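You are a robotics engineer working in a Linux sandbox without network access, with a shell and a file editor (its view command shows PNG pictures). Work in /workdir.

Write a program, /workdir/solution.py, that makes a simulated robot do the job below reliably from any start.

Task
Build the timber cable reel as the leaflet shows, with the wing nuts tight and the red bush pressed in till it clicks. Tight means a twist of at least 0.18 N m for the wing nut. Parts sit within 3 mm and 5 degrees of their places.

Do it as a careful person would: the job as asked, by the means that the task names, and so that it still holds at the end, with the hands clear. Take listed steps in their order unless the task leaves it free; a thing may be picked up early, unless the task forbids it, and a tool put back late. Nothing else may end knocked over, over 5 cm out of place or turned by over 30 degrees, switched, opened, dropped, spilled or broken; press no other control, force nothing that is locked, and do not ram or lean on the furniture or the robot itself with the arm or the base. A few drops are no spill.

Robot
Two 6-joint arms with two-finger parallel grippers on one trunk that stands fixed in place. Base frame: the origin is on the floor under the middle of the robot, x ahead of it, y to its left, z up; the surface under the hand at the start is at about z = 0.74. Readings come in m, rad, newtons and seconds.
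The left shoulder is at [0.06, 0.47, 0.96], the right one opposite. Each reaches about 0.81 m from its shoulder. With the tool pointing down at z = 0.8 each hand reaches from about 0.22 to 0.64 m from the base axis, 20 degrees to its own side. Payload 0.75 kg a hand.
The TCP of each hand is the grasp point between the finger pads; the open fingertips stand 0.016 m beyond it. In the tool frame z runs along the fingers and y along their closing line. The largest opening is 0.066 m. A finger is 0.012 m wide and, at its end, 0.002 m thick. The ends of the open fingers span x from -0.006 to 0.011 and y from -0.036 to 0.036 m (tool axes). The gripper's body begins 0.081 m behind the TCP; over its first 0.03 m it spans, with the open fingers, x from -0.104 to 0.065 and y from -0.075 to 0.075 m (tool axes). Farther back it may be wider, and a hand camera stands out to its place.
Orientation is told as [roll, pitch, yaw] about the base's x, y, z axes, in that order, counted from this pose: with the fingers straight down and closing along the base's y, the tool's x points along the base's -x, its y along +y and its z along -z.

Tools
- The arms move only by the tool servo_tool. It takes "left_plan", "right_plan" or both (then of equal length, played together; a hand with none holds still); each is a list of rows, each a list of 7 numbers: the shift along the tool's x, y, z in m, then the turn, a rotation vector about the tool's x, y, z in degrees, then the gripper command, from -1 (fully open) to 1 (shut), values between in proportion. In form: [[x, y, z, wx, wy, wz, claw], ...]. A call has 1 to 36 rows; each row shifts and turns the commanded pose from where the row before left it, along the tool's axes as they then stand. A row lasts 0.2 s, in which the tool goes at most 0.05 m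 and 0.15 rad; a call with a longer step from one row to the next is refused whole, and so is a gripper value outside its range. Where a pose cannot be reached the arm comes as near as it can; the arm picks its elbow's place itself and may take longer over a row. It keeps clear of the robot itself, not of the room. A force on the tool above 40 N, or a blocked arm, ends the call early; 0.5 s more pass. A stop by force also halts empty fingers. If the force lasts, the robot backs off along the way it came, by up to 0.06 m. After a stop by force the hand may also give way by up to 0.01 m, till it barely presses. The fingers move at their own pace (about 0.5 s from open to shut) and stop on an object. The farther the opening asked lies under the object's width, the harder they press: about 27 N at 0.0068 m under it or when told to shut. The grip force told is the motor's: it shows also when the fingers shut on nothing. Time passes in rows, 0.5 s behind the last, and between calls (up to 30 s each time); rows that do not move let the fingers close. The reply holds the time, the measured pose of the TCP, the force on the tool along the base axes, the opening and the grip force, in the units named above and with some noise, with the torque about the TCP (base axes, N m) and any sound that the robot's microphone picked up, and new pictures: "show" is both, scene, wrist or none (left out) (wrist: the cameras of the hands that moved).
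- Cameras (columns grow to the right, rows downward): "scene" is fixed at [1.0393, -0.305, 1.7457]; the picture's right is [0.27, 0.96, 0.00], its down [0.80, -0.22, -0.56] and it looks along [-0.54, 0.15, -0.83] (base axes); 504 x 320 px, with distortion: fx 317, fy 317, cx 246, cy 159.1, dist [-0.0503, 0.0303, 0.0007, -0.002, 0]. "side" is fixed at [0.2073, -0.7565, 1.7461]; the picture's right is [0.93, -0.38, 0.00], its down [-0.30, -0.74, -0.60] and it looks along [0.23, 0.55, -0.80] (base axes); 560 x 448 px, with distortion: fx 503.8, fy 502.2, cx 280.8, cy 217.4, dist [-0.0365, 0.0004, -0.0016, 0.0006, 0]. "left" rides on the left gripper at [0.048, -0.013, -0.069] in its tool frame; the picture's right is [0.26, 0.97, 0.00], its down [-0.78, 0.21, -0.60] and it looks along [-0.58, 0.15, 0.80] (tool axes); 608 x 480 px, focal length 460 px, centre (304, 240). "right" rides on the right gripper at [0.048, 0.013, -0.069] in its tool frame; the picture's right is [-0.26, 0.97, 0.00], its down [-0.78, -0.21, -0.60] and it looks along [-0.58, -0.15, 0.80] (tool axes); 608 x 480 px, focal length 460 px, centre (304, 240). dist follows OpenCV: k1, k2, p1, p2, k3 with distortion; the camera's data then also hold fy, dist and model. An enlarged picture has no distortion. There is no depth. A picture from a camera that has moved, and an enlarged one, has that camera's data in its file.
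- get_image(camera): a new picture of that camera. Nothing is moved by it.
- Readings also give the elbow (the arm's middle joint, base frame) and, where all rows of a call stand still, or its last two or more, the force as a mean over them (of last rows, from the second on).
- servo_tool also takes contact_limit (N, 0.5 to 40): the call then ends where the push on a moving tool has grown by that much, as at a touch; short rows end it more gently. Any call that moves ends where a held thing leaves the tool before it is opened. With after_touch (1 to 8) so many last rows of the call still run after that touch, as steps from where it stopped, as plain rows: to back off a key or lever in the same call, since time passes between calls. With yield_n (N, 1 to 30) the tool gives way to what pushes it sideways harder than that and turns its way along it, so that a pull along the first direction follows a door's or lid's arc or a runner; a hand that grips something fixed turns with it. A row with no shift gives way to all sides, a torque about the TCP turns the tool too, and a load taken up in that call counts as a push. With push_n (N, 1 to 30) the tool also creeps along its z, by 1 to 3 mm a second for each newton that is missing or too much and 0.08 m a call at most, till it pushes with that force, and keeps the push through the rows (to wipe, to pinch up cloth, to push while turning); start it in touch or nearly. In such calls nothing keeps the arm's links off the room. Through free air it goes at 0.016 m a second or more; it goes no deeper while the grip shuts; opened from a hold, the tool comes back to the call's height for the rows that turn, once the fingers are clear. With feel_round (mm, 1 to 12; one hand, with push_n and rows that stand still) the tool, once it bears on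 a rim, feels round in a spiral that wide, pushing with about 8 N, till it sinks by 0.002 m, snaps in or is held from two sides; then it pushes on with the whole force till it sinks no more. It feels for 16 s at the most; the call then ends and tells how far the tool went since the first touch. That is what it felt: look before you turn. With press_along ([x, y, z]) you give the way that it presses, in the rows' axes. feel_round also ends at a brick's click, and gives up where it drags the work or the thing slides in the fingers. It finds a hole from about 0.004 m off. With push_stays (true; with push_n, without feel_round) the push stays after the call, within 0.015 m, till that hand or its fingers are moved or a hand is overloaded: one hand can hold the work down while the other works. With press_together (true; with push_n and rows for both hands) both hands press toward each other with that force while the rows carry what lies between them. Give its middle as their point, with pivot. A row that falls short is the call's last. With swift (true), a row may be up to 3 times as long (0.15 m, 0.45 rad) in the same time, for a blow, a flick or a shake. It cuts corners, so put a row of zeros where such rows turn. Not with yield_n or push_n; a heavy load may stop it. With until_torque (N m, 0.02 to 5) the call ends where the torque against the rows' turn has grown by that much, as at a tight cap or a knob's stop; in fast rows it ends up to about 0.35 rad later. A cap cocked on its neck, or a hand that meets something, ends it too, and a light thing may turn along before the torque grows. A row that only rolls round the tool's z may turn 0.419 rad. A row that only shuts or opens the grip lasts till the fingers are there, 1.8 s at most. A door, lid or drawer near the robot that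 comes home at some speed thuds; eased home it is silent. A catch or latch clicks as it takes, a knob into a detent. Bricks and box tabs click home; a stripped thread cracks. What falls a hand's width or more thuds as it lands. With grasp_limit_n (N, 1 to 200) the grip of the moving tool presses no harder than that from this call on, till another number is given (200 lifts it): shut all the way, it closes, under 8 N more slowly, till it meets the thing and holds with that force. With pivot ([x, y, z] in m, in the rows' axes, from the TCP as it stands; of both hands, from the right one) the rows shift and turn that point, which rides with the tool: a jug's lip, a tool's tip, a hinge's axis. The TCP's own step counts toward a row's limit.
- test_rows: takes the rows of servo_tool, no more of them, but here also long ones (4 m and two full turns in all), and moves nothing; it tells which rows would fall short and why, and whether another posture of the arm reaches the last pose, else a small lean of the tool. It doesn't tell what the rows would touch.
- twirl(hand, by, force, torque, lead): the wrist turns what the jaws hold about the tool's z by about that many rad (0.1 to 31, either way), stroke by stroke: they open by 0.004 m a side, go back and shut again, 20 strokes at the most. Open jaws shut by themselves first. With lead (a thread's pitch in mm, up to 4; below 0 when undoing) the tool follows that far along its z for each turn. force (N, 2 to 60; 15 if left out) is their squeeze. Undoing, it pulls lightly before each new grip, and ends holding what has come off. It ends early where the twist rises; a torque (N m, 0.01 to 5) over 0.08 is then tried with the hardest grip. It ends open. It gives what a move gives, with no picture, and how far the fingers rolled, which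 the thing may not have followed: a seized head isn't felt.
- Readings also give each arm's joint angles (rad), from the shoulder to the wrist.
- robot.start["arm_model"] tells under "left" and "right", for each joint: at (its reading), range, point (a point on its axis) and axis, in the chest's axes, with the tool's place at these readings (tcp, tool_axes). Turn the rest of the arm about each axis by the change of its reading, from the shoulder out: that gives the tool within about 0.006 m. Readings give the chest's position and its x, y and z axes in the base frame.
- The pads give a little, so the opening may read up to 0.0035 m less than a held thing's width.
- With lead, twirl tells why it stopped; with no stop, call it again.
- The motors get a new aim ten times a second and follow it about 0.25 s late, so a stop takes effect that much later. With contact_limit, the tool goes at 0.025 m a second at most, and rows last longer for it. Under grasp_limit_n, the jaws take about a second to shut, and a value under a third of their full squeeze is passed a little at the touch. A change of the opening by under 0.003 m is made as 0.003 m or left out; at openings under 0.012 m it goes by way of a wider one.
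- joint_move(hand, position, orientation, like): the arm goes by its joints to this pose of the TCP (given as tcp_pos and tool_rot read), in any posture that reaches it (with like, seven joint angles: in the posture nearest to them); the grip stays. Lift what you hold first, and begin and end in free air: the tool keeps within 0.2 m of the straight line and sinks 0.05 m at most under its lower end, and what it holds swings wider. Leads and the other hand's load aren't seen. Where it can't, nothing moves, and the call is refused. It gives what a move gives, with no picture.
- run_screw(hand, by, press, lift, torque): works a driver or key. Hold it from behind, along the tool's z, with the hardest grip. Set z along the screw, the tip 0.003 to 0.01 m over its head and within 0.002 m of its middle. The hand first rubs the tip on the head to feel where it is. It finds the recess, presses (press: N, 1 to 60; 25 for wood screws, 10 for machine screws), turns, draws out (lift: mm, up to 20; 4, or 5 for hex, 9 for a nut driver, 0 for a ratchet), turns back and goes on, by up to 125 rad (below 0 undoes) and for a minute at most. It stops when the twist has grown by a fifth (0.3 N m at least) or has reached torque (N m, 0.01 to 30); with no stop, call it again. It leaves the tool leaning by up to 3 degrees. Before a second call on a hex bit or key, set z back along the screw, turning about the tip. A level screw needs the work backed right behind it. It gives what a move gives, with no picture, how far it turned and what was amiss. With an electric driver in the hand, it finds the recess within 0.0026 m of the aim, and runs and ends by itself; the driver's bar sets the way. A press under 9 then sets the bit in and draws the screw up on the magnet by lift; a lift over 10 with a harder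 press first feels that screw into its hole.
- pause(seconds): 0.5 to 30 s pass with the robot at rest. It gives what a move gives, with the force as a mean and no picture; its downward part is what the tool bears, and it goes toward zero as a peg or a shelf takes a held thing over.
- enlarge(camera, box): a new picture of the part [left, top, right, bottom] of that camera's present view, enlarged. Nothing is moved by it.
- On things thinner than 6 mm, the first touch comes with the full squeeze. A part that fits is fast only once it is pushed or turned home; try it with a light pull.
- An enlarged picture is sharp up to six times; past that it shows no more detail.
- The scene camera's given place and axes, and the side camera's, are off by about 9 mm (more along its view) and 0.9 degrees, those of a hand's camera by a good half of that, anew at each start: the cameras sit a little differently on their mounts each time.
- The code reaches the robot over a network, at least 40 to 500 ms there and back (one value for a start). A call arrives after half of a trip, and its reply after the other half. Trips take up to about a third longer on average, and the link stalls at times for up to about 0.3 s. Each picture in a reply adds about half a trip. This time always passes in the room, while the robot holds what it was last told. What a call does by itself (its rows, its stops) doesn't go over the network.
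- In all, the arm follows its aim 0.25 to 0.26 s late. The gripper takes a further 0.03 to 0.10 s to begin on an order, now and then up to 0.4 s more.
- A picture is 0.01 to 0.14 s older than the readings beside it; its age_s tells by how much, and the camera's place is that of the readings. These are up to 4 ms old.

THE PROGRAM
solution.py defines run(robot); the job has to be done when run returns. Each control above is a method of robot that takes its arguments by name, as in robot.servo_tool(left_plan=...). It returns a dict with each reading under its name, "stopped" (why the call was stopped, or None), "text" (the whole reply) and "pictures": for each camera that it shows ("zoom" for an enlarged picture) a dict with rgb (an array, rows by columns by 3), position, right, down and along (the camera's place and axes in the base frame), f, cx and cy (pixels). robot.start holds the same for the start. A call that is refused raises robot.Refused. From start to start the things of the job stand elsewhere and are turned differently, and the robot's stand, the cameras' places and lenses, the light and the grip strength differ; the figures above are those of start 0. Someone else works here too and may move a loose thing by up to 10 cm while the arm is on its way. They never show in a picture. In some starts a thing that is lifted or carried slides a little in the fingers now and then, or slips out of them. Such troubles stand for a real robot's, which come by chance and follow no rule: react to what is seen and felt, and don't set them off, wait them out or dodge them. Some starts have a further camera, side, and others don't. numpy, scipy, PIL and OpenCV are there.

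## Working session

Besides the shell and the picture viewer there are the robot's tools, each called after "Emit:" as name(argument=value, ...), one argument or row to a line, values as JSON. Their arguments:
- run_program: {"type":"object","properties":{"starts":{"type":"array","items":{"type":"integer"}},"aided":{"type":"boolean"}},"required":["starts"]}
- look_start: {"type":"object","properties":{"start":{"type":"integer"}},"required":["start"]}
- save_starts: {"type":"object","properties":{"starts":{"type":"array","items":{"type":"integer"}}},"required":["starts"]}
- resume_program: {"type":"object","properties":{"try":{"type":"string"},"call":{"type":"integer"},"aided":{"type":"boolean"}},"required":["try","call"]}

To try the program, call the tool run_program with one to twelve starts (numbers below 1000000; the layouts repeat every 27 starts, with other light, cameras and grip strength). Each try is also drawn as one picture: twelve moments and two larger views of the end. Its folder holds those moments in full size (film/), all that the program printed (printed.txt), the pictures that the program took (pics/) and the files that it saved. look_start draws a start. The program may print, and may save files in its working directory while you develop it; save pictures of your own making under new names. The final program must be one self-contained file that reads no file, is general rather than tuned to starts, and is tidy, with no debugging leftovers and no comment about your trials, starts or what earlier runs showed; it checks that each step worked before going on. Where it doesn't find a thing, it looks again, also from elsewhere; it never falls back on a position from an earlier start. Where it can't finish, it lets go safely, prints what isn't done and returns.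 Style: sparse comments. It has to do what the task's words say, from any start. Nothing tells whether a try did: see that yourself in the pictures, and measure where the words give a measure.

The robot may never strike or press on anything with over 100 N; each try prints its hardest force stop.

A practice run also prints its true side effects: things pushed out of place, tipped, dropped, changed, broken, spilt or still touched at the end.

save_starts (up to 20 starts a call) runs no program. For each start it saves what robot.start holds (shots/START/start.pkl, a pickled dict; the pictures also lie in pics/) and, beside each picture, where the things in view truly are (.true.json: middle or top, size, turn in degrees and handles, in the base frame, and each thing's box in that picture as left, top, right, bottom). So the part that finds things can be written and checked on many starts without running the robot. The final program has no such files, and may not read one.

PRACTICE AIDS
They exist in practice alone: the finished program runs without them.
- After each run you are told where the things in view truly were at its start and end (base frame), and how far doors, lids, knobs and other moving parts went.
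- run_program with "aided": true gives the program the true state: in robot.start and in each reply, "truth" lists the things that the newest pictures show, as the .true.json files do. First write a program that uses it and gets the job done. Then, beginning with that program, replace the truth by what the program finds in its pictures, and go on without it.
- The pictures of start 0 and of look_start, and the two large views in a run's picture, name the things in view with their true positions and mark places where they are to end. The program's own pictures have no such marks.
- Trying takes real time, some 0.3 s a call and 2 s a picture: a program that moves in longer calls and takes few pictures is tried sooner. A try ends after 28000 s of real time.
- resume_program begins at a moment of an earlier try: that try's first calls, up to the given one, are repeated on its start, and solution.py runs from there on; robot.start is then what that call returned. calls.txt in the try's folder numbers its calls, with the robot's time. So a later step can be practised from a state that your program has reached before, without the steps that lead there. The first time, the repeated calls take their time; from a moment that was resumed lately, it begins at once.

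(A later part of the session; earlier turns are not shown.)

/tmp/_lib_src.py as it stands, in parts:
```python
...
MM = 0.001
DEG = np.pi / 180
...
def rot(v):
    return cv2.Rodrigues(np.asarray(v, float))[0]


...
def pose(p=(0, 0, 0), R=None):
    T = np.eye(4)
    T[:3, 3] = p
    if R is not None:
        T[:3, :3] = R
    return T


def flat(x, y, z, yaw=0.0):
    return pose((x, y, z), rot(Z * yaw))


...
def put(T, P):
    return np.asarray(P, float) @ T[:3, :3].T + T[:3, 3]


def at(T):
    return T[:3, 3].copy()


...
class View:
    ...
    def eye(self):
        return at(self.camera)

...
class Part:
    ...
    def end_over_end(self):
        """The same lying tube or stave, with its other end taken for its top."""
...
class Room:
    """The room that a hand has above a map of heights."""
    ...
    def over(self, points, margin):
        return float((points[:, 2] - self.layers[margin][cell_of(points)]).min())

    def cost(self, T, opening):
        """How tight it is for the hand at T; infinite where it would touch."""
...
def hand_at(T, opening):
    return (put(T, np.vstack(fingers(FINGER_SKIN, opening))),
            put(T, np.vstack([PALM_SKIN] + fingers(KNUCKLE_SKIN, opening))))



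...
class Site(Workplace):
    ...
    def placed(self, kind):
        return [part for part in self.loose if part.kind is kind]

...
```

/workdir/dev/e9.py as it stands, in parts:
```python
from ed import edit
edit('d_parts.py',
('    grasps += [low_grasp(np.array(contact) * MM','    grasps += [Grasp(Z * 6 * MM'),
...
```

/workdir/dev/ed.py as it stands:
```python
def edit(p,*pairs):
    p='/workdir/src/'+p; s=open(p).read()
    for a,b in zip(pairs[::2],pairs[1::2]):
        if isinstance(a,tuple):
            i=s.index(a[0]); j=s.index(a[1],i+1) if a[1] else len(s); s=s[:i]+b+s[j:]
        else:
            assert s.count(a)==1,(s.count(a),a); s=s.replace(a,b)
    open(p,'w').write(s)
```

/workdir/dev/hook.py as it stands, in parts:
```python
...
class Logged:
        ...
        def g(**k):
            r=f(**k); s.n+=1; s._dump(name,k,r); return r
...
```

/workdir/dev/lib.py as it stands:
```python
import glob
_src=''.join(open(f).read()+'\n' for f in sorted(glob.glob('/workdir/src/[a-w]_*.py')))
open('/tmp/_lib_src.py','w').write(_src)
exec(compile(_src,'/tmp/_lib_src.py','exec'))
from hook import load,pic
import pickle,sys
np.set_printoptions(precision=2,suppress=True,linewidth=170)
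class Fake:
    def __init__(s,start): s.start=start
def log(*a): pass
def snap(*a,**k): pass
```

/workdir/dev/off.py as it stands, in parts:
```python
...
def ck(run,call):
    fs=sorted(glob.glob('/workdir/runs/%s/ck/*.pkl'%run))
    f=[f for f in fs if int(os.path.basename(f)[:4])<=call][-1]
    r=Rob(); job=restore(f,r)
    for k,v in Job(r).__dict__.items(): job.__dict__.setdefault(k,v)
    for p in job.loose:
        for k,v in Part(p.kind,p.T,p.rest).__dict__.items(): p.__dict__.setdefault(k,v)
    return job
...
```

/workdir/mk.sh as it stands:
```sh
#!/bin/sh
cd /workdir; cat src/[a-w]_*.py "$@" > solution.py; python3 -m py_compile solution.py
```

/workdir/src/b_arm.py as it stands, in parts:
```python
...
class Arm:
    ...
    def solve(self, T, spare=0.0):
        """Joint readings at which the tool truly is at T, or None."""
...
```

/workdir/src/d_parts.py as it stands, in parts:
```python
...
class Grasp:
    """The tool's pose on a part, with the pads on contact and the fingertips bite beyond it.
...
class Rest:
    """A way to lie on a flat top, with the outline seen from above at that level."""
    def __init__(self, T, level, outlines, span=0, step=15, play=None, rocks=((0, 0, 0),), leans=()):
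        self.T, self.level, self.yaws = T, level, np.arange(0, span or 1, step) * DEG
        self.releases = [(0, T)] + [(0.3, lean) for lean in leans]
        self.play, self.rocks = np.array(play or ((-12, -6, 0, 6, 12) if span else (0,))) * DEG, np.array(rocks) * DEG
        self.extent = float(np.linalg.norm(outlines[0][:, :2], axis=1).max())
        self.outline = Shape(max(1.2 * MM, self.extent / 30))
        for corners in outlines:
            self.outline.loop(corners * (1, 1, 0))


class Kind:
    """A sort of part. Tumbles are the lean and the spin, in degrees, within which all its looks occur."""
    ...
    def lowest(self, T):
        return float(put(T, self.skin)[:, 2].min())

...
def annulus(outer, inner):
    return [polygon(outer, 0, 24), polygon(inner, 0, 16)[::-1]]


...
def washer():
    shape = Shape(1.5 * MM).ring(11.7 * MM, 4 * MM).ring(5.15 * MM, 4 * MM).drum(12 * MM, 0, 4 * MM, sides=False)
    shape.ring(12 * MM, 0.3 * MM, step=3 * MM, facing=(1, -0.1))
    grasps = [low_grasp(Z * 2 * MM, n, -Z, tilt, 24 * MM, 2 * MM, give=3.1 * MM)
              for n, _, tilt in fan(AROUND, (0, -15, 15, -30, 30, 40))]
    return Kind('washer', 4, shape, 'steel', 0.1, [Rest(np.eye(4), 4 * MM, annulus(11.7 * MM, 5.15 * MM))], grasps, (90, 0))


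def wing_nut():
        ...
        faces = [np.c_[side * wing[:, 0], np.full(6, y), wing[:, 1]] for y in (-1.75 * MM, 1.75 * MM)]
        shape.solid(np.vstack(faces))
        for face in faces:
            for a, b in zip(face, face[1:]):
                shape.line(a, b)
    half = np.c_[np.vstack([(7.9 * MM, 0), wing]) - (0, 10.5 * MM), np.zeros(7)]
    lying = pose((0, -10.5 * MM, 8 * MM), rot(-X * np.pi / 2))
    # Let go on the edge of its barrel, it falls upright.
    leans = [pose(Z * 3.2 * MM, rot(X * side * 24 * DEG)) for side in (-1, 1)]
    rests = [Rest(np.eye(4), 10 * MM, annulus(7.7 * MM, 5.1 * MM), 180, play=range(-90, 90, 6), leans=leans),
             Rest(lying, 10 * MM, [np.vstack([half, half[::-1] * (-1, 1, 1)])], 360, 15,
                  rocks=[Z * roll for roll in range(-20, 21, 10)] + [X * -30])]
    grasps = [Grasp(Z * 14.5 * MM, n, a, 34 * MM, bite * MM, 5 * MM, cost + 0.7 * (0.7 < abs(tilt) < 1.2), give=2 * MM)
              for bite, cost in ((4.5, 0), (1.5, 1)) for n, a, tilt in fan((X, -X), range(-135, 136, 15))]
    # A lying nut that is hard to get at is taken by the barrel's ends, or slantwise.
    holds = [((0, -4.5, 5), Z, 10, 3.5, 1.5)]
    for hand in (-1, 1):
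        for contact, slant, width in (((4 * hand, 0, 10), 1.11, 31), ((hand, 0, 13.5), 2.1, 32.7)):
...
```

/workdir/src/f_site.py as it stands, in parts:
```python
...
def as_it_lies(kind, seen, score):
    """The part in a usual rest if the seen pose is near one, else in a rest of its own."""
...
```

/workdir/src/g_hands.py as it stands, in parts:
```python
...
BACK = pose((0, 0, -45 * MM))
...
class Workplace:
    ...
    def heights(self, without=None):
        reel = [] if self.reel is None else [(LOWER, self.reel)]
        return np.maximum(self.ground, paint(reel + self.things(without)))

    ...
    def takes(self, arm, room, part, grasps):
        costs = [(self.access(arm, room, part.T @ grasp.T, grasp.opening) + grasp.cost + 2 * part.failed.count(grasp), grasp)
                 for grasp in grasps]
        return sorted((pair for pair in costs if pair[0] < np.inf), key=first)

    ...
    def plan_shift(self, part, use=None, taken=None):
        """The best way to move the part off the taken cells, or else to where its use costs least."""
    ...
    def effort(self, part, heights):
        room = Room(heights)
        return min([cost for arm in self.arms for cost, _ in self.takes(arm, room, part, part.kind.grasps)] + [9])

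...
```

```bash
cd /workdir; cat src/f_site.py
```

```text
# ---------------------------------------------------------------- finding parts

WORK_LOW, WORK_HIGH = np.array([0.14, -0.84]), np.array([0.9, 0.76])


class Part:
    """A loose part and where it was seen."""

    def __init__(self, kind, T, rest, score=1.0):
        self.kind, self.T, self.rest, self.score = kind, T, rest, score
        self.failed, self.hops, self.doubts, self.begun = [], 0, 0, None

    @property
    def middle(self):
        return put(self.T, self.kind.middle)

    @property
    def support(self):
        return (self.T @ inv(self.rest.T))[2, 3]

    def rests(self):
        """The ways in which it may be set down."""
        return {self.kind.rests[0], self.rest} if self.rest in self.kind.rests else self.kind.rests

    def end_over_end(self):
        """The same lying tube or stave, with its other end taken for its top."""
        flip = pose(self.kind.middle * (0, 0, 2), rot(X * np.pi))
        rest = self.rest
        if rest not in self.kind.rests:
            rest = copy.copy(rest)
            rest.T = rest.T @ flip
        return Part(self.kind, self.T @ flip, rest, self.score)

    def variants(self):
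        """Its pose, turned and rocked as far as an outline seen from above leaves open."""
        middle = pose(self.kind.middle)
        rocked = [self.T @ middle @ pose(R=rot(rock)) for rock in self.rest.rocks]
        return [nudge(T, np.r_[np.zeros(5), yaw]) @ inv(middle) for T in rocked for yaw in self.rest.play]

    def seated(self, seen, support):
        """The resting pose on that support which is nearest to a seen pose."""
        R = seen[:3, :3] @ self.rest.T[:3, :3].T
        T = flat(0, 0, support, np.arctan2(R[1, 0] - R[0, 1], R[0, 0] + R[1, 1])) @ self.rest.T
        return moved(T, (put(seen, self.kind.middle) - put(T, self.kind.middle)) * (1, 1, 0))


def from_above(view, image, low, cell, size, z):
    """The image laid on the level z, with rows along x and columns along y."""
    R, t = view.camera[:3, :3].T, np.r_[low, z] - view.eye
    K = np.array([[view.f, 0, view.centre[0]], [0, view.f, view.centre[1]], [0, 0, 1]])
    H = K @ R @ np.stack([Y * cell, X * cell, t], 1)
    rows, columns = np.ogrid[:size[0], :size[1]]
    ahead = H[2, 0] * columns + H[2, 1] * rows + H[2, 2] > 0.02
    laid = cv2.warpPerspective(image, H, (int(size[1]), int(size[0])), flags=cv2.INTER_LINEAR | cv2.WARP_INVERSE_MAP)
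    return laid * (ahead[..., None] if laid.ndim == 3 else ahead)


def outline_matches(view, kind, rest, support, window=None, count=6):
    """Poses at which a top of this outline is brighter than what lies round it."""
    cell, z = np.clip(rest.extent / 16, 1 * MM, 3 * MM), support + rest.level
    reach = 1.25 * (view.eye[2] - z)
    border = view.on_level(np.array([(0, 0), (1, 0), (0, 1), (1, 1)]) * view.size, z)[:, :2]
    low = np.max([WORK_LOW, view.eye[:2] - reach, border.min(0) - kind.radius] + ([window[0]] if window else []), 0)
    high = np.min([WORK_HIGH, view.eye[:2] + reach, border.max(0) + kind.radius] + ([window[1]] if window else []), 0)
    size = ((high - low) / cell).astype(int)
    if size.min() < 20:
        return []
    bright = np.log((view.rgb.min(2) if kind.colour == 'steel' else view.rgb.max(2)).astype(np.float32) + 12)
    laid = blur(from_above(view, blur(bright, max(0.5, 0.4 * cell * view.f / reach)), low, cell, size, z), 0.7)
    slope = np.stack([cv2.Sobel(laid, cv2.CV_32F, *d, scale=0.125) for d in ((0, 1), (1, 0))], -1)
    shown = cv2.erode(from_above(view, view.open, low, cell, size, z).astype(np.float32), np.ones((3, 3)))
    slope = blur(slope * (shown / (np.linalg.norm(slope, axis=2) + 0.03))[..., None], 0.9)
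    half = int(rest.extent / cell) + 2
    scores = []
    for yaw in rest.yaws:
        R = rot(Z * yaw)
        kernel = np.zeros((2 * half + 1, 2 * half + 1, 2), np.float32)
        spots = np.round((rest.outline.points @ R.T)[:, :2] / cell).astype(int) + half
        np.add.at(kernel, tuple(spots.T), (np.cross(Z, rest.outline.along) @ R.T)[:, :2] / len(spots))
        scores.append(sum(cv2.filter2D(slope[..., k], -1, kernel[..., k], borderType=cv2.BORDER_CONSTANT) for k in (0, 1)))
    best = np.max(scores, axis=0)
    peaks = np.argwhere((best > 0.33) & (best == cv2.dilate(best, np.ones((half + 1,) * 2))))
    peaks = sorted(map(tuple, peaks), key=lambda peak: -best[peak])[:count]
    return [(flat(*(low + np.array(peak) * cell), support, rest.yaws[np.argmax([s[peak] for s in scores])]) @ rest.T,
             float(best[peak])) for peak in peaks]


def wooden_discs(view):
    """Middles of the flanges without a blue hub, for a camera whose pose is only roughly known."""
    cell = 8 * MM
    size = ((WORK_HIGH - WORK_LOW) / cell).astype(int)
    wood, blue, shown = (from_above(view, blur(mask, 1.5), WORK_LOW, cell, size, BENCH + PLY).astype(np.float32)
                         for mask in (view.hue('wood'), view.hue('blue'), view.open))
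    radii = np.hypot(*np.ogrid[-20:21, -20:21]) * cell

    def share(mask, zone):
        kernel = (zone / zone.sum()).astype(np.float32)
        return cv2.filter2D(mask, -1, kernel) / np.maximum(cv2.filter2D(shown, -1, kernel), 0.6)

    score = share(wood, radii < 0.112) - share(wood, (radii > 0.13) & (radii < 0.16)) - 10 * share(blue, radii < 0.06)
    peaks = np.argwhere((score > 0.55) & (score == cv2.dilate(score, np.ones((25, 25)))))
    return [(score[tuple(peak)], flat(*(WORK_LOW + peak * cell), BENCH)) for peak in peaks]


def has_colour(view, kind, rest, T):
    """Whether the top of the part, at that pose, has the colour that it should."""
    top = rest.outline.points + np.cross(Z, rest.outline.along) * min(rest.extent / 9, 3 * MM) + Z * rest.level
    points = put(T @ inv(rest.T), top)
    uv = view.project(points[view.shows(points)])
    if len(uv) < 0.5 * len(points):
        return False
    if kind is UPPER:
        hub = view.project(put(T, polygon(16.5 * MM, 31 * MM, 20)))
        return sample(view.hue('blue'), hub).mean() > 0.3
    wood, pale, red, blue = (sample(view.hue(name), uv) for name in ('wood', 'pale', 'red', 'blue'))
    return {'wood': np.maximum(wood, pale).mean() > 0.6, 'red': red.mean() > 0.6,
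            'steel': (wood + red + blue).mean() < 0.5}[kind.colour]


def find_parts(views, kind, rests, supports, window=None, others=()):
    """The parts of that kind in the pictures, the surest first."""
    found = []
    for view in views:
        for rest, support in itertools.product(rests, supports):
            for T, match in outline_matches(view, kind, rest, support, window, kind.count + 2):
                if has_colour(view, kind, rest, T):
                    T = best_pose([view], kind.shape, Part(kind, T, rest).variants(), square(2 * MM, 1 * MM), 2, others)[1]
                    fit = Fit([view], kind.shape, T, [4 * MM, 4 * MM, 3 * MM, 0.015, 0.015, 0.1], (5, 3, 2), others)
                    part = Part(kind, fit.T, rest, match * fit.share)
                    part.T = part.seated(fit.T, support)
                    found += [part] * (part.score > 0.3 and fit.seen > 20)
        view.shed()
    parts, apart = [], min(kind.radius, 16 * MM) * 1.1
    for part in sorted(found, key=lambda part: -part.score):
        twin = next((other for other in parts if norm((other.middle - part.middle)[:2]) < apart), None)
        if twin is None:
            parts.append(part)
        elif twin.rest is part.rest and norm(twin.middle - part.middle) < 6 * MM:
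            twin.score += 0.15 * part.score
    return sorted(parts, key=lambda part: -part.score)


def unexplained(view, kind, others):
    """The view without the edges of known things, and without those far from the kind's colour."""
    wanted = {'wood': np.maximum(view.hue('wood'), view.hue('pale')), 'red': view.hue('red'),
              'steel': view.rgb.min(2) * (1 - view.hue('wood')) > np.median(view.rgb.min(2))}[kind.colour]
    mask = cv2.dilate(wanted.astype(np.uint8), np.ones((7, 7), np.uint8))
    for shape, T in others:
        points, along = view.edges(shape, T, [thing for thing in others if thing[1] is not T])
        for ends in view.project(put(T, points[:, None] + along[:, None] * [[-0.5], [0.5]] * shape.step)):
            cv2.line(mask, *map(tuple, np.round(ends).astype(int).tolist()), 0, 5)
    plain = copy.copy(view)
    plain.grains = {5: 1.8 * blur(view.grain(0.5) * mask[..., None], 5)}
    return plain


def likely_poses(view, kind, starts, shifts):
    """The best few attitudes at each of the places where the picture is most like the part."""
    scans = [view.scan(kind.shape, T, shifts, 5, (), 60) for T in starts]
    scores = np.array([total / np.maximum(count, 1) for total, count in scans])
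    rank = scores.max(0) / (1 + np.linalg.norm(shifts, axis=1) / 0.04)
    for count in (40, 25, 15, 15):
        near = np.linalg.norm(shifts - shifts[rank.argmax()], axis=1) < max(10 * MM, kind.radius / 2)
        for k in np.argsort((scores * near).max(1))[-count:]:
            yield moved(starts[k], shifts[(scores[k] * near).argmax()])
        scores, rank = scores * ~near, rank * ~near


def find_tumbled(views, kind, place, reach, others):
    """The parts of that kind that lie or lean in any way over that place, the surest first."""
    def fit(pictures, T, reaches, play=1.0):
        return Fit(pictures, kind.shape, T, play * np.repeat([0.01, 0.2], 3), reaches, others, pivot=kind.middle)

    starts = [pose(place - R @ kind.middle, R) for R in kind.attitudes()]
    starts = [moved(T, Z * (place[2] - kind.lowest(T))) for T in starts]
    shifts, found = np.array([shift for shift in square(reach, 3 * MM) if norm(shift) < 1.1 * reach]), []
    for view in views:
        rough = [fit([view], T, (14, 9, 5, 3)) for T in likely_poses(unexplained(view, kind, others), kind, starts, shifts)]
        for single in sorted(rough, key=lambda single: single.share)[-10:]:
            sight = unit(put(single.T, kind.middle) - view.eye)
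            for T in [single.T] + [fit(views, moved(single.T, sight * d * MM), (12, 7, 4, 2)).T for d in (0, -10, 10)]:
                checks = [fit([one], T, (14, 9, 5, 2), 0.3) for one in views]
                share, seen = np.mean([(check.share, check.seen) for check in checks], axis=0)
                if share > (0.77 if kind in SMALL else 0.7) and seen > 30 and kind.lowest(T) > BENCH - 5 * MM:
                    found.append(as_it_lies(kind, T, share))
        if any(part.score > 0.85 for part in found):
            break
    return sorted(found, key=lambda part: -part.score)


def as_it_lies(kind, seen, score):
    """The part in a usual rest if the seen pose is near one, else in a rest of its own."""
    for rest, spin in itertools.product(kind.rests, np.arange(0, 2 * np.pi, kind.tumbles[1] or 0.05)):
        T = seen @ flat(0, 0, 0, spin)
        if lean_of(T @ inv(rest.T)) < 0.07 + 0.75 * np.abs(rest.rocks).max():
            part = Part(kind, T, rest, score)
            part.T = part.seated(T, max(put(T, kind.middle)[2] - put(rest.T, kind.middle)[2], BENCH))
            return part
    foot = np.r_[put(seen, kind.middle)[:2], kind.lowest(seen)]
    return Part(kind, seen, Rest(moved(seen, -foot), 0, [polygon(kind.radius, 0, 8)], play=(-6, 0, 6)), score)


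# ---------------------------------------------------------------- the bench and what stands on it

CELL = 2 * MM
TRUNK_EDGE = np.array([0.189, 0.854])
GRID = np.round((WORK_HIGH - WORK_LOW) / CELL).astype(int)
CELLS = np.stack(np.meshgrid(*(WORK_LOW[k] + np.arange(GRID[k]) * CELL for k in (0, 1)), indexing='ij'), -1)
RACK_FLOOR, RACK_TOP, BOARD_TOP = 6 * MM, 18 * MM, 8 * MM
RACK = Shape(1).bulk(box((-93, 93), (-111, 111), (0, 6))).bulk(box((-79, 79), (-96, 96), (0, 18)))
BOARD = Shape(1).bulk(box((-24, 81), (-111, 111), (0, 8)))
for across in (-0.09, -0.03, 0.03, 0.09):
    BOARD.bulk(cylinder(7 * MM, 0, 15.5 * MM) + Y * across).bulk(cylinder(3 * MM, 0, 14.5 * MM) + (0.06, across, 0))


def cell_of(points):
    index = np.minimum(np.maximum((np.asarray(points)[..., :2] - WORK_LOW) / CELL + 0.5, 0), GRID - 1).astype(int)
    return index[..., 0], index[..., 1]


def grown(image, radius):
    n = 2 * int(round(radius / CELL)) + 1
    return cv2.dilate(image, cv2.getStructuringElement(cv2.MORPH_ELLIPSE, (n, n)))


def depth_in(mask):
    return cv2.distanceTransform(mask.astype(np.uint8), cv2.DIST_L2, 5) * CELL


def largest(mask):
    count, labels, stats, _ = cv2.connectedComponentsWithStats(mask.astype(np.uint8))
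    return labels == 1 + np.argmax(stats[1:, 4]) if count > 1 else mask


def distance_to(point):
    return np.linalg.norm(CELLS - point[:2], axis=2)


def paint(things):
    """The height over the bench of (shape, pose) pairs."""
    heights = np.zeros(GRID, np.float32)
    hulls = [put(T, hull) for shape, T in things for hull in shape.hulls]
    for hull in sorted(hulls, key=lambda hull: hull[:, 2].max()):
        outline = np.round((hull[:, 1::-1] - WORK_LOW[::-1]) / CELL * 16).astype(np.int32)
        cv2.fillConvexPoly(heights, cv2.convexHull(outline), float(hull[:, 2].max() - BENCH), shift=4)
    return heights


class Bench:
    """Where the bench top was seen, and how high the leaflet stands."""

    def __init__(self):
        self.plain, self.tints = np.zeros(GRID), {}

    def laid(self, view):
        colours = from_above(view, blur(view.rgb, 1.5), WORK_LOW, CELL, GRID, BENCH)
        near = distance_to(view.eye) < 1.3 * (view.eye[2] - BENCH)
        r, g, b = np.moveaxis(np.log(blur(colours, 1.0) + 4), 2, 0)
        return np.stack([g - r, g - b], -1), g, near & (from_above(view, view.open, WORK_LOW, CELL, GRID, BENCH) > 0.99)

    def learn_tint(self, views, flange):
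        """The bench's colour for one camera, from round the lower flange."""
        ring = np.abs(distance_to(at(flange)) - 0.145) < 0.012
        samples = np.vstack([tint[ring & shown] for tint, _, shown in map(self.laid, views)])
        counts = [(np.abs(samples - tint).max(1) < 0.03).sum() for tint in samples[::50]]
        self.tints[views[0].arm] = samples[::50][np.argmax(counts)]

    def add(self, view):
        tint, light, shown = self.laid(view)
        off = np.abs(tint - self.tints[view.arm]).max(2)
        if (shown & (off < 0.05)).sum() > 1500:
            light = light - np.median(light[shown & (off < 0.05)])
            self.plain += shown & (off < 0.06) & (light > -0.55) & (light < 0.35)

    def top(self, footprints):
        """The cells that are bench, given those on which known things stand."""
        known = (self.plain > 0) | (grown(footprints.astype(np.uint8), 10 * MM) > 0)
        return largest(depth_in(depth_in(~known) < 6 * MM) > 10 * MM)

    @staticmethod
    def leaflet(top):
        """The leaflet leans back from the front of the large notch that it hides in the bench top."""
        flanked = (np.cumsum(top, axis=1) > 0) & (np.cumsum(top[:, ::-1], axis=1) > 0)[:, ::-1]
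        core = largest(depth_in(~top & flanked & (CELLS[..., 0] > 0.4)) > 30 * MM).astype(np.uint8)
        if core.any():
            cv2.fillConvexPoly(core, cv2.convexHull(cv2.findNonZero(core)), 1)
        notch = (grown(core, 28 * MM) > 0) | (grown(core, 46 * MM) > 0) & ~top
        return np.minimum(np.cumsum(np.cumsum(notch, axis=0) > 0, axis=0) * CELL * 3.5, 0.34).astype(np.float32) * (notch | ~top)


class Room:
    """The room that a hand has above a map of heights."""

    def __init__(self, heights):
        self.layers = {margin: grown(heights, margin * MM) + BENCH for margin in (2, 6, 10, 20)}

    def over(self, points, margin):
        return float((points[:, 2] - self.layers[margin][cell_of(points)]).min())

    def cost(self, T, opening):
        """How tight it is for the hand at T; infinite where it would touch."""
        tips, body = hand_at(T, opening)
        if self.over(tips, 2) < -0.4 * MM or self.over(body, 6) < 3 * MM:
            return np.inf
        return (0.8 * (self.over(tips, 6) < -0.4 * MM) + 0.2 * (self.over(tips, 10) < -0.4 * MM)
                + 0.6 * (self.over(body, 10) < 8 * MM) + 0.2 * (self.over(body, 20) < 14 * MM))


def meets_trunk(T, opening, margin=0.0):
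    return T[0, 3] < 0.46 and (np.vstack(hand_at(T, opening))[:, ::2] < TRUNK_EDGE + margin).all(1).any()


def hand_at(T, opening):
    return (put(T, np.vstack(fingers(FINGER_SKIN, opening))),
            put(T, np.vstack([PALM_SKIN] + fingers(KNUCKLE_SKIN, opening))))
```

```bash
cd /workdir; cat src/h_survey.py; cat dev/off.py; ls runs/033_start260/ck | tail
```

```text
# ---------------------------------------------------------------- getting ready

LOOKOUTS = [(0.52, 0.22), (0.44, 0.16), (0.24, 0.16), (0.2, 0.34), (0.28, 0.4), (0.44, 0.4), (0.48, 0.58), (0.36, 0.58)]
AS_LAID_OUT = {TUBE: (0, 0), STAVE: (0, 6), UPPER: (0, 0), WASHER: (0, 16), NUT: (1, 3), BUSH: (0, 0)}
WITHIN_REACH = 0.478


class Site(Workplace):
    """Finds the parts and brings the lower flange within the right arm's reach."""

    def lookouts(self, arm):
        return [np.array([x, -y * arm.mirror, BENCH]) for x, y in LOOKOUTS]

    def reel_guesses(self):
        for arm in self.arms:
            self.park(arm)
        cameras = [name for name in ('scene', 'side') if name in self.robot.start['pictures']]
        views = [View(self.robot.get_image(camera=name)['pictures'][name]) for name in cameras]
        yield from sorted((disc for view in views for disc in wooden_discs(view)), key=lambda disc: -disc[0])
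        for arm in self.arms:
            for target in self.lookouts(arm):
                view = self.view_of(arm, target, 0.45)
                yield from wooden_discs(view) if view else []

    def first_sight(self):
        for _, guess in self.reel_guesses():
            view = self.view_of(self.right, at(guess), 0.38)
            fit = view and rough_lower(view, guess, 0.08)
            log('first sight', at(guess), fit and fit.share)
            if fit and fit.share > 0.62 and fit.seen > 150:
                return view, fit.T
        raise Trouble('the lower flange was not found')

    def calibrate(self, attempt):
        calibration = Calibration(self.arms, None)
        calibration.add(*self.first_sight())
        for arm in self.arms:
            views = [view for view in calibration.sightings if view.arm is arm]
            for seed, count in enumerate((8, 4, 0)):
                if not count:
                    raise Trouble('the sightings of the lower flange do not agree')
                for q in calibration.stations(arm, Room(self.ground), count, seed + 3 * attempt):
                    self.go(arm, arm.true(q), rest=1, show='wrist')
                    views.append(arm.look())
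                    fit = rough_lower(views[-1], calibration.flange, 0.06)
                    log('  station', round(fit.share, 2), fit.seen, gap(fit.T, calibration.flange) * 1e3)
                    views[-1].shed()
                    if fit.share > 0.65 and fit.seen > 150:
                        calibration.add(views[-1], fit.T)
                        calibration.solve()
                calibration.add_fingers(views)
                calibration.solve()
                arm.doubt = 13
                calibration.revise(views)
                calibration.solve()
                misses = calibration.misses([arm])
                log('calibrated', arm.side, len(misses), np.linalg.norm(misses, axis=-1), arm.error * 1e3, at(calibration.flange) * 1e3)
                if sum(norm(miss) < 6 for miss in misses) >= max(7, 0.75 * len(misses)):
                    break
            self.views += views + self.overview(arm)
        self.reel = calibration.flange

    def overview(self, arm, turn=0.0, distance=0.42):
        views = [view for view in (self.view_of(arm, target, distance, turn) for target in self.lookouts(arm)) if view]
        for view in views:
            view.wide = True
        return views

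    def placed(self, kind):
        return [part for part in self.loose if part.kind is kind]

    def missing(self, kind):
        return kind.count - len(self.placed(kind)) - sum(other is kind for other, _ in self.built)

    def is_new(self, part):
        known = [other.middle for other in self.placed(part.kind)]
        known += [put(self.reel @ seat, kind.middle) for kind, seat in self.built if kind is part.kind]
        return all(norm((part.middle - middle)[:2]) > min(part.kind.radius, 0.02) for middle in known)

    def enter(self, parts):
        """Takes up those of the found parts that are not yet known."""
        for part in parts:
            log('  found', part.kind.name, round(part.score, 2), part.middle * 1e3, round(lean_of(part.T) / DEG), self.is_new(part))
            if self.is_new(part) and part.score > 0.36 and self.missing(part.kind) > 0:
                if part.kind in (TUBE, STAVE) and lean_of(part.T) > 1.1:
                    part = min((part, part.end_over_end()), key=lambda way: self.effort(way, self.heights()))
                self.loose.append(part)

    def survey(self):
        for attempt in range(3):
            try:
                self.views = []
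                self.calibrate(attempt)
                break
            except Trouble:
                if attempt == 2:
                    raise
        for view in self.views:
            view.refresh()
        for arm in self.arms:
            self.bench.learn_tint([view for view in self.views if view.arm is arm and not view.wide], self.reel)
        views = [view for view in self.views if view.wide]
        for attempt in range(3):
            for kind, (rest, support) in AS_LAID_OUT.items():
                if self.missing(kind):
                    self.enter(find_parts(views, kind, [kind.rests[rest]], [BENCH + support * MM]))
            if attempt == 2 or not any(self.missing(kind) for kind in KINDS):
                break
            views = [view for view in self.views if not view.wide]
            if attempt:
                views = self.overview(self.left, 0.9, 0.36) + self.overview(self.right, -0.9, 0.36)
                self.views += views
        while self.views:
            self.bench.add(self.views.pop())
        self.map_ground()

    def map_ground(self):
        """Places the stave rack and the washer board by what stands on them, and the leaflet."""
        staves, washers = (np.array([part.middle for part in self.placed(kind)]) for kind in (STAVE, WASHER))
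        if len(staves) < 5 or len(washers) < 2:
            raise Trouble('the staves and washers were not found')
        yaw = np.angle(np.sum([np.exp(2j * yaw_of(part.T)) for part in self.placed(STAVE)]) * -1) / 2
        spread = staves @ rot(Z * yaw)
        rack = flat(*(rot(Z * yaw) @ (spread.min(0) + spread.max(0)) / 2)[:2], BENCH, yaw)
        offset = np.median(put(inv(rack), washers)[:, 0])
        holders = paint([(RACK, rack), (BOARD, rack @ flat(offset, 0, 0, np.pi * (offset > 0)))])
        self.top = self.bench.top(np.maximum(holders, paint([(LOWER, self.reel)] + self.things())) > 0)
        self.ground = np.maximum(holders, self.bench.leaflet(self.top))
        for part in self.placed(NUT):
            under = np.median(holders[cell_of(put(part.T, NUT.skin))])
            part.T = part.seated(part.T, BENCH + min(under, 8 * MM))
        log('rack', at(rack) * 1e3, yaw / DEG, offset)

    def sweep(self, target):
        """The cells that the lower flange passes on its way to the target."""
        start, way = at(self.reel)[:2], (target - at(self.reel))[:2]
        share = np.clip((CELLS - start) @ way / (way @ way + 1e-9), 0, 1)
        return np.linalg.norm(CELLS - start - share[..., None] * way, axis=2) < RIM_RADIUS + 0.02

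    def building_site(self):
        """The best place for the lower flange: near the right arm, with room left to hand parts over."""
        here, small = at(self.reel), [part for part in self.loose if part.kind is not UPPER]
        fixed = np.maximum(self.ground, paint([(UPPER.shape, part.T) for part in self.placed(UPPER)])) > 0
        clear, inside = depth_in(~fixed), depth_in(self.top)
        free = depth_in(self.top & ~fixed & (paint(self.things()) == 0))
        handover = (12 * np.maximum(distance_to(self.right.base) - 0.5, 0) + 25 * np.maximum(0.06 - free, 0)
                    + 5 * np.maximum(distance_to(self.left.base) - 0.5, 0) + 9 * (free < 0.04))
        places, handover = CELLS[::3, ::3][handover[::3, ::3] < 4], handover[::3, ::3][handover[::3, ::3] < 4]
        choices = []
        for span, turn in itertools.product(np.arange(0.42, 0.475, 0.01), np.arange(-0.5, 0.5, 0.015)):
            target = self.right.base * (1, 1, 0) + span * heading(bearing(here - self.right.base) + turn) + Z * BENCH
            path = here + np.linspace(0, 1, 30)[:, None] * (target - here)
            room = clear[cell_of(path)]
            if inside[cell_of(target)] > 0.1 and room.min() > min(room[0] - 3 * MM, 0.128):
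                blockers = sum(np.linalg.norm(path - part.middle, axis=1).min() < 0.165 for part in small if part.kind is not STAVE)
                passing = np.min(handover[np.linalg.norm(places - target[:2], axis=1) > 0.175], initial=4)
                cost = (3 * norm(target - here) + 0.3 * blockers + passing + 15 * max(span - 0.455, 0)
                        + 30 * max(0.145 - room[-1], 0) + 30 * max(0.125 - inside[cell_of(target)], 0))
                choices.append((cost, target))
        if not choices:
            raise Trouble('there is no room for the reel within reach')
        log('site', *min(choices, key=first))
        return min(choices, key=first)[1]

    def bring_near(self):
        """One step toward the building site: a part out of the way, or a pull on the flange."""
        target = self.building_site()
        swept = self.sweep(target)
        for part in self.loose:
            if part.kind not in (UPPER, STAVE) and swept[cell_of(put(part.T, part.kind.skin))].any():
                if self.ground[cell_of(part.middle)] == 0 and self.shift(part, taken=grown(swept.astype(np.uint8), 0.02) > 0):
                    return
        self.drag(target)

    def drag(self, target):
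        arm, room, way = self.right, Room(self.heights()), target - at(self.reel)
        choices = []
        for rod, turn, pitch in itertools.product(RODS, (0, 0.8, -0.8), (0, 0.25, 0.5, 0.75)):
            R = downward(bearing(at(self.reel) - arm.base) + turn, pitch)
            T = pose(put(self.reel, rod + Z * (ROD_TOP - 0.022)) - R @ (PAD, 0, TIP - 6 * MM), R)
            cost = self.access(arm, room, T, 0.034) + self.access(arm, Room(self.ground), moved(T, way), 0.034)
            choices.append((cost - 2 * unit(self.reel[:3, :3] @ rod) @ unit(way), inv(self.reel) @ T))
        cost, hold = min(choices, key=first)
        if cost == np.inf:
            raise Trouble('no rod of the lower flange is within reach')
        arm.opening = 0.034
        self.go(arm, self.reel @ hold @ BACK, rest=1, show='wrist')
        goal = self.sight_reel(arm.look()) @ hold
        if norm(target - at(self.reel) - way) < 0.01:
            arm.glide(goal, 0.015)
            arm.settle(goal, within=1.5 * MM, upright=4 * MM, tries=3)
            arm.opening = 0
            arm.send([np.zeros(6)] * 2)
            log('drag', way * 1e3, arm.width)
            if 3 * MM < arm.width < 11 * MM:
                start = arm.tool
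                arm.glide(moved(start, way), 0.008)
                self.reel = moved(self.reel, (at(arm.tool) - at(start)) * (1, 1, 0))
            arm.grip(0.034)
            arm.glide(arm.raised(arm.tool @ BACK, 0), 0.015)
            self.find_reel()

    def find_reel(self):
        """Looks for the reel near its last place, and takes it to have turned by the least that fits."""
        for arm, turn in itertools.product([arm for arm in self.arms if arm.part is None], (0, 0.9, -0.9)):
            view = self.view_of(arm, at(self.reel) + Z * self.decked * DECK, 0.36, turn)
            last = self.reel
            for self.reel in self.reel_places(view) if view else []:
                with contextlib.suppress(Moved):
                    return self.sight_reel(view)
            self.reel = last
        raise Moved()

    def reel_places(self, view):
        """Where the reel may be: where it was, or where its outline or the staves' tops show."""
        shape, seat = (DECK_SHAPE, UPPER_SEAT) if self.decked else (LOWER, np.eye(4))
        crown, last = Shape(5 * MM).ring(RIM_RADIUS, PLY), self.reel @ seat
        for _, T in [] if self.decked else self.on_reel(np.eye(4))[1:]:
            crown.loop(put(T, stave_profile(0, 0.1))).solid(put(T, STAVE.shape.hulls[0]))
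        turned = [last @ flat(0, 0, 0, a) for a in np.arange(-44, 45, 2) * DEG]
        for picture, sought, poses, reach in ((view, crown, turned[2::3], 0.01), (in_wood(view), OUTLINE, [last], 0.13),
                                              (view, crown, turned[2::3], 0.13)):
            T = best_pose([picture], sought, poses, square(reach, 5 * MM), 5)[1]
            T = Fit([view], crown, T, [0.02, 0.02, 2 * MM, 0.01, 0.01, 0.03], (14, 8, 4, 2)).T
            places = [moved(U, (at(T) - at(last)) * (1, 1, 0)) for U in turned]
            scores = [best_pose([view], shape, [U], square(2 * MM, 2 * MM), 2.5, self.on_reel(U @ inv(seat)))[0] for U in places]
            yield places[int(np.argmax(scores))] @ inv(seat)

    def on_reel(self, reel):
        return [(kind.shape, reel @ seat) for kind, seat in self.built if kind is not UPPER]

    def sight_reel(self, view, held=(), reach=6 * MM):
        """The reel's pose as this picture has it; it is also kept for later."""
        seen = self.see_reel(view, held, reach)
        if seen is None:
            raise Moved()
        self.reel = flat(seen[0, 3], seen[1, 3], BENCH, yaw_of(seen))
        return seen
from lib import *
import gzip,os,time
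_x=open('/workdir/src/x_dev.py').read()
exec(_x[_x.index('def _ids'):_x.index('class Fake')])
class Rob:
    class Refused(Exception): pass
    def __init__(s): s.start=pickle.load(open('/workdir/shots/0/start.pkl','rb'))
def ck(run,call):
    fs=sorted(glob.glob('/workdir/runs/%s/ck/*.pkl'%run))
    f=[f for f in fs if int(os.path.basename(f)[:4])<=call][-1]
    r=Rob(); job=restore(f,r)
    for k,v in Job(r).__dict__.items(): job.__dict__.setdefault(k,v)
    for p in job.loose:
        for k,v in Part(p.kind,p.T,p.rest).__dict__.items(): p.__dict__.setdefault(k,v)
    return job
def draw(job,marks=(),scale=1.4):
    h=job.heights()
    im=np.zeros(tuple(GRID)+(3,),np.uint8); im[job.top]=(70,110,70)
    im[h>0]=cv2.applyColorMap(np.clip(np.sqrt(h/0.34)*255,0,255).astype(np.uint8),cv2.COLORMAP_JET)[h>0]
    def px(p): c=cell_of(p); return int(c[1]),int(c[0])
    for a in job.arms:
        for r in (.4,.5,.58): cv2.circle(im,(int((a.base[1]-WORK_LOW[1])/CELL),int((a.base[0]-WORK_LOW[0])/CELL)),int(r/CELL),(200,200,200),1)
    for m in marks: cv2.circle(im,px(m),3,(255,0,255),-1)
    for p in job.loose:
        if p.kind is NUT: cv2.line(im,px(p.middle),px(p.middle+p.T[:3,2]*.03),(255,255,255),1)
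    return cv2.resize(im[::-1,::-1],None,fx=scale,fy=scale,interpolation=cv2.INTER_NEAREST)
0465_0.6779_-0.0479.pkl
0469_0.6770_-0.0479.pkl
0473_0.6772_-0.0504.pkl
0477_0.6768_-0.0521.pkl
0481_0.6748_-0.0510.pkl
0485_0.6778_-0.0508.pkl
0489_0.6768_-0.0508.pkl
0493_0.6775_-0.0508.pkl
0497_0.6783_-0.0518.pkl
0501_0.6771_-0.0512.pkl
```

```bash
cd /workdir; ./mk.sh src/x_dev.py; cd dev; cat > t1.py <<'E'
from off import *
job=ck('033_start260',470)
for p in job.placed(WASHER):
    print(p.middle, p.T[:3,2], p.doubts)
    for q in (p,p.end_over_end()):
        job.loose=[x for x in job.loose if x.kind is not WASHER]+[q]
        print(job.effort(q,job.heights(q)), job.effort(q,job.heights()))
        room=Room(job.heights(q))
        print([(round(c,2),round(g.tilt/DEG)) for c,g in job.takes(job.right,room,q,WASHER.grasps)])
        t=time.time(); pl=job.plan_shift(q); print(pl and (pl[0].side, at(pl[2])), time.time()-t)
E
python3 t1.py
```

```text
[ 0.47 -0.68  0.75] [ 0.51 -0.86 -0.01] 2
9 9
[]
None 0.2220158576965332
9 9
[]
None 0.32202672958374023
```

```bash
cd /workdir/dev; cat > t1.py <<'E'
from off import *
job=ck('033_start260',470)
arm=job.right
for p in job.placed(WASHER):
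    for q in (p,p.end_over_end()):
        room=Room(job.heights(p))
        for g in WASHER.grasps:
            T=q.T@g.T
            if -T[2,2]>0.4:
                tips,body=hand_at(T,g.opening)
                print(np.round(T[:3,2],2), np.round(T[:3,1],2), arm.solve(T,-0.035), room.over(tips,2), room.over(body,6), room.cost(T@BACK,g.opening))
print([ (x.kind.name,x.middle) for x in job.loose])
E
python3 t1.py
```

```text
[-0.58  0.67 -0.46] [ 0.82  0.49 -0.31] None -0.005212402967055718 -0.04804837572141174 inf
[-0.36  0.8  -0.48] [0.84 0.5  0.2 ] None -0.0027400262018537624 -0.04613401003922446 inf
[-0.81  0.42 -0.42] [-0.57 -0.35  0.75] None -0.011869178778118328 -0.01888143424899469 inf
[-0.58  0.67 -0.46] [-0.82 -0.49  0.31] None -0.004583176735415528 -0.0165863788230578 0.8
[-0.57  0.56 -0.6 ] [-0.82 -0.49  0.31] None -0.004833052950354189 -0.00023498981277114694 0.0
[-0.36  0.8  -0.48] [-0.84 -0.5  -0.2 ] None -0.005338135437162439 -0.012981037350847213 0.2
[-0.28  0.73 -0.62] [-0.84 -0.5  -0.2 ] None -0.0028691995052649855 0.0038825896472785004 0.0
[-0.03  0.88 -0.47] [-0.65 -0.37 -0.67] None -0.022320271770412625 -0.01965910753107436 inf
[-0.02 -0.9  -0.44] [ 0.57  0.35 -0.75] [-0.04  0.9   1.72 -1.38  1.16  1.6 ] -0.01117757000344366 -0.01709023287102518 inf
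[ 0.53 -0.69 -0.5 ] [-0.84 -0.5  -0.2 ] None -0.0026759103218489955 -0.04261308279835918 inf
[ 0.3  -0.82 -0.48] [-0.82 -0.49  0.31] [-0.09  0.78  2.04 -1.86  0.93 -0.72] -0.004643243652599938 -0.04452744848054646 inf
[ 0.76 -0.44 -0.49] [0.65 0.37 0.67] None -0.010171792403388391 -0.011379081437026817 0.2
[ 0.53 -0.69 -0.5 ] [0.84 0.5  0.2 ] None -0.0025495684883380942 -0.010645940943428966 0.2
[ 0.5  -0.59 -0.64] [0.84 0.5  0.2 ] None -0.0027759992483175067 0.006237754454504474 0.0
[ 0.3  -0.82 -0.48] [ 0.82  0.49 -0.31] [-0.09  0.77  2.03 -1.85  0.93  2.4 ] -0.00452076304691551 -0.014251282415639666 0.8
[ 0.21 -0.76 -0.62] [ 0.82  0.49 -0.31] [-0.13  0.71  1.98 -1.61  0.79  2.14] -0.004739852693406821 0.0021201749944548265 0.0
[('wing nut', array([0.5 , 0.24, 0.75])), ('wing nut', array([ 0.32, -0.08,  0.75])), ('wing nut', array([ 0.48, -0.04,  0.75])), ('wing nut', array([ 0.46, -0.77,  0.75])), ('bush', array([ 0.34, -0.75,  0.75])), ('washer', array([ 0.47, -0.68,  0.75]))]
```

```bash
cd /workdir/dev; cat > e1.py <<'E'
from ed import edit
edit('d_parts.py',
"""        self.releases = [(0, T)] + [(0.3, lean) for lean in leans]
""","""        self.releases = [(0, T), *leans]
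""",
"""    return Kind('washer', 4, shape, 'steel', 0.1, [Rest(np.eye(4), 4 * MM, annulus(11.7 * MM, 5.15 * MM))], grasps, (90, 0))
""","""    # One that stands on its edge is taken from above and let go leaning, so that it falls flat.
    grasps += [Grasp(Z * 2 * MM, n, -Y, 24 * MM, 3 * MM, give=3.1 * MM) for n in (X, -X)]
    rest = Rest(np.eye(4), 4 * MM, annulus(11.7 * MM, 5.15 * MM), leans=[(3, pose(Z * 10.4 * MM, rot(X * 60 * DEG)))])
    return Kind('washer', 4, shape, 'steel', 0.1, [rest], grasps, (90, 0))
""",
"""    leans = [pose(Z * 3.2 * MM, rot(X * side * 24 * DEG)) for side in (-1, 1)]
""","""    leans = [(0.3, pose(Z * 3.2 * MM, rot(X * side * 24 * DEG))) for side in (-1, 1)]
""")
edit('f_site.py',
"""    foot = np.r_[put(seen, kind.middle)[:2], kind.lowest(seen)]
""","""    if kind.is_round:
        seen = seen @ flat(0, 0, 0, np.arctan2(-seen[2, 0], seen[2, 1]))
    foot = np.r_[put(seen, kind.middle)[:2], kind.lowest(seen)]
""")
E
python3 e1.py; cd ..; ./mk.sh src/x_dev.py; cd dev; cat > t1.py <<'E'
from off import *
job=ck('033_start260',470)
for p in job.placed(WASHER):
    q=as_it_lies(WASHER,p.T,1)
    print(q.T[:3,:3], q.middle)
    job.loose=[x for x in job.loose if x.kind is not WASHER]+[q]
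    room=Room(job.heights(q))
    print([(round(c,2),round(g.tilt/DEG)) for c,g in job.takes(job.right,room,q,WASHER.grasps)])
    t=time.time(); pl=job.plan_shift(q); print(pl and (pl[0].side, pl[1].tilt, pl[2]), time.time()-t)
E
python3 t1.py; cat ../src/x_dev.py
```

```text
[[ 0.86  0.01  0.51]
 [ 0.51 -0.01 -0.86]
 [ 0.    1.   -0.01]] [ 0.47 -0.68  0.75]
[(np.float64(0.01), 90), (np.float64(0.82), 90)]
('right', 1.5707963267948966, array([[ 0.97, -0.13,  0.22,  0.38],
       [ 0.26,  0.48, -0.84, -0.23],
       [ 0.  ,  0.87,  0.5 ,  0.86],
       [ 0.  ,  0.  ,  0.  ,  1.  ]])) 0.6711139678955078

import sys, os, pickle, gzip, time, traceback
sys.path.insert(0, '/workdir/dev')
from hook import Logged
DEV = {}
def log(*a):
    r = DEV['robot']
    print('%d %.0f' % (r.n, r.clock), *a, file=DEV['f'], flush=True)
def snap(tag, view, items, others=(), arm=None):
    if arm is not None:
        pickle.dump(dict(n=DEV['robot'].n, jpg=cv2.imencode('.jpg', view.rgb, [1, 97])[1], f=view.f, side=arm.side, q=view.q, error=arm.error, load=view.load, width=view.width, lens=arm.lens,
            kind=KINDS.index(arm.part.kind), grasp=[i for i, g in enumerate(arm.part.kind.grasps) if g.T is arm.grasp.T][0], held=arm.held, truth=arm.reply.get('truth')), DEV['hf']); DEV['hf'].flush()
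    img = np.ascontiguousarray(view.rgb[..., ::-1]).copy()
    img = cv2.resize(img, None, fx=1.5, fy=1.5, interpolation=cv2.INTER_CUBIC)
    for k, (s, T) in enumerate(items):
        for u in view.project(put(T, view.edges(s, T, others if k == 0 else ())[0])):
            cv2.circle(img, tuple(int(x) for x in np.round(((u + .5) * 1.5 - .5) * 16)), 16, [(0, 0, 255), (0, 255, 0)][k % 2], -1, cv2.LINE_AA, 4)
    cv2.putText(img, '%d %s' % (DEV['robot'].n, tag), (5, 22), 0, .8, (0, 255, 255), 2)
    os.makedirs('snaps', exist_ok=True)
    cv2.imwrite('snaps/%04d_%s.jpg' % (DEV['robot'].n, tag), img, [1, 85])
    DEV.setdefault('views', {})[DEV['robot'].n] = 1
    pickle.dump((DEV['robot'].n, tag, view.arm and (view.arm.side, view.arm.error, view.load), [T for _, T in items]), DEV['sf']); DEV['sf'].flush()
def rep(tag, arm):
    if tag in ('shut',): return
    r = arm.reply
    log('   ', tag, 'p', at(arm.tool) * 1e3, 'q6 %.3f' % r['right_joint angles'][6], 'w %.1f' % (r['right_width'] * 1e3), 'F', r['right_contact_force'], 'Tz', r['right_wrist_torque'][2], r['stopped'], r.get('sound', ''), 'sl', arm.slack * 1e3,
          [(t['centre'], t['tilt'], t['yaw']) for t in r.get('truth', []) if ('nut' in t['name'] or 'bush' in t['name']) and t['centre'][2] > .85] if r['pictures'] else '')
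def _ids():
    d = {}
    for i, k in enumerate(KINDS):
        d['k%d' % i] = k; d['s%d' % i] = k.shape
        for j, r in enumerate(k.rests): d['r%d_%d' % (i, j)] = r
        for j, g in enumerate(k.grasps): d['g%d_%d' % (i, j)] = g
    for c in (Job, Arm, Part, Bench, View, Rest, Shape, Grasp): d['c' + c.__name__] = c
    return d
def save(job, name):
    ids = {id(v): k for k, v in _ids().items()}; ids[id(job.robot)] = 'robot'
    class P(pickle.Pickler):
        def persistent_id(s, o): return ids.get(id(o))
    keep = [(a, a.reply, a.looked) for a in job.arms]
    for a in job.arms: a.reply = {k: ({} if k == 'pictures' else v) for k, v in a.reply.items()}; a.looked = None
    b = job.bench; job.bench = copy.copy(b)
    job.bench.plain = b.plain.astype(np.float16)
    os.makedirs('ck', exist_ok=True)
    with gzip.open(name, 'wb', 1) as f: P(f, 2).dump(job)
    job.bench = b
    for a, r, l in keep: a.reply, a.looked = r, l
def restore(name, robot):
    ids = _ids(); ids['robot'] = robot
    class U(pickle.Unpickler):
        def persistent_load(s, k): return ids[k]
    job = U(gzip.open(name)).load()
    b = job.bench; b.plain = b.plain.astype(float)
    return job
class Fake:
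    def __init__(s, robot):
        s.start = pickle.load(open('/workdir/shots/0/start.pkl', 'rb'))
def run(robot):
    np.set_printoptions(precision=1, suppress=True, linewidth=190)
    resumed = robot.start['clock'] > 0
    n0 = 0
    if resumed:
        import glob
        key = np.array([robot.start['right_tcp_pos'][i] + robot.start['left_tcp_pos'][i] for i in (0, 1)])
        print('key', key * 1e3, robot.start['clock'])
        want = open('/workdir/dev/resume.txt').read().split()
        name = glob.glob('/workdir/runs/%s/ck/%04d_*.pkl' % (want[0], int(want[1])))[0]
        print(name)
        n0 = int(os.path.basename(name).split('_')[0])
    robot = Logged(robot, n0)
    DEV.update(robot=robot, f=open('dbg.txt', 'w'), sf=open('snaps.pkl', 'wb'), hf=open('held.pkl', 'wb'))
    if resumed:
        job = restore(name, robot); log('resumed', name)
        for a in job.arms: a.read(robot.start)
        for p in job.loose:
            for k, v in Part(p.kind, p.T, p.rest).__dict__.items(): p.__dict__.setdefault(k, v)
        for k, v in Job(Fake(robot)).__dict__.items(): job.__dict__.setdefault(k, v)
    else:
        job = Job(robot)
    step = job.step
    def stepped():
        r = robot.last
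        if job.top is not None and 'right_tcp_pos' in r and 'left_tcp_pos' in r:
            del job.step
            save(job, 'ck/%04d_%.4f_%.4f.pkl' % (robot.n, r['right_tcp_pos'][0] + r['left_tcp_pos'][0], r['right_tcp_pos'][1] + r['left_tcp_pos'][1]))
            job.step = stepped
        log('=== step', len(job.built), 'cpu', round(time.process_time()), 'pics', robot.npic)
        return step()
    job.step = stepped
    try:
        if 'experiment' in globals(): experiment(job)
        else:
            trouble = job.work()
            job.finish()
            print('Not done: %s (%s).' % (job.undone(), trouble) if trouble else 'The reel is built.')
    except BaseException:
        log(traceback.format_exc()); print(traceback.format_exc()[-300:])
    print('built', len(job.built), 'calls', robot.n, 'pics', robot.npic, 'cpu', round(time.process_time()), 'clock', robot.clock)
```

```bash
cd /workdir; ls runs/033_start260/ck | head -20; sed -n '392,400p;450,460p' runs/033_start260/calls.txt | cut -c1-150; grep -n "^44[5-9] \|^45[0-3] " runs/033_start260/dbg.txt | head -30
```

```text
0399_0.6508_-0.0709.pkl
0405_0.6782_-0.0482.pkl
0419_0.7166_0.4075.pkl
0432_0.5746_0.3479.pkl
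0449_0.6417_0.4120.pkl
0453_0.6781_-0.0512.pkl
0457_0.6774_-0.0505.pkl
0461_0.6780_-0.0507.pkl
0465_0.6779_-0.0479.pkl
0469_0.6770_-0.0479.pkl
0473_0.6772_-0.0504.pkl
0477_0.6768_-0.0521.pkl
0481_0.6748_-0.0510.pkl
0485_0.6778_-0.0508.pkl
0489_0.6768_-0.0508.pkl
0493_0.6775_-0.0508.pkl
0497_0.6783_-0.0518.pkl
0501_0.6771_-0.0512.pkl
392 904.8 s servo_tool
393 906.4 s servo_tool
394 907.5 s servo_tool
395 908.5 s servo_tool
396 909.9 s servo_tool
397 911.5 s servo_tool
398 919.1 s servo_tool
399 920.7 s servo_tool
400 922.4 s servo_tool
450 1036.8 s servo_tool
451 1037.8 s servo_tool
452 1039.1 s servo_tool
453 1040.5 s servo_tool
454 1042.1 s servo_tool
455 1043.6 s servo_tool
456 1048.2 s servo_tool
457 1051.3 s servo_tool
458 1053.9 s servo_tool
459 1057.3 s servo_tool
460 1062.6 s servo_tool
63:445 1038   dip 0.0 -1.5
64:446 1039   insert True [ 0.3  0.2  0.3 -1.5 -2.9  1.2]
65:449 1044   reel 0.84 192 [-0.8  0.7 -0.  -1.3 -2.3 -2.6]
66:449 1044   see washer 0.8 70 [ 0.8 -0.1 -1.6  0.7  1.1  0. ]
67:449 1044   sits washer [ 0.4 -0.2 -0.4  0.7  1.1  0. ]
68:449 1044 === step 13 cpu 10 pics 17
69:449 1044 fetch washer inf
70:449 1044 shift washer []
71:449 1044 TROUBLE Trouble('no hand can move the washer') 
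72:449 1044 === step 13 cpu 10 pics 17
73:449 1044 fetch washer inf
74:449 1044 shift washer []
75:449 1044 TROUBLE Trouble('no hand can move the washer') 
76:449 1044 === step 13 cpu 10 pics 17
77:449 1044 fetch washer inf
78:449 1044 shift washer []
79:449 1044 TROUBLE Lost('the washer was lost from sight') 
80:452 1054   closer washer [ 474.4 -681.3  740. ] [740.] []
81:453 1057   tumbled [(np.float64(0.94), array([ 474.3, -681.3,  751.1]), 91), (np.float64(0.93), array([ 474.3, -681.3,  751.3]), 91)]
82:453 1057   found washer 0.94 [ 474.3 -681.3  751.1] 91 True
83:453 1057 === step 13 cpu 13 pics 21
84:453 1057 fetch washer inf
85:453 1057 shift washer []
86:453 1057 TROUBLE Trouble('no hand can move the washer') 
87:453 1057 === step 13 cpu 14 pics 21
88:453 1057 fetch washer inf
89:453 1057 shift washer []
90:453 1057 TROUBLE Trouble('no hand can move the washer') 
91:453 1057 === step 13 cpu 14 pics 21
92:453 1057 fetch washer inf
```

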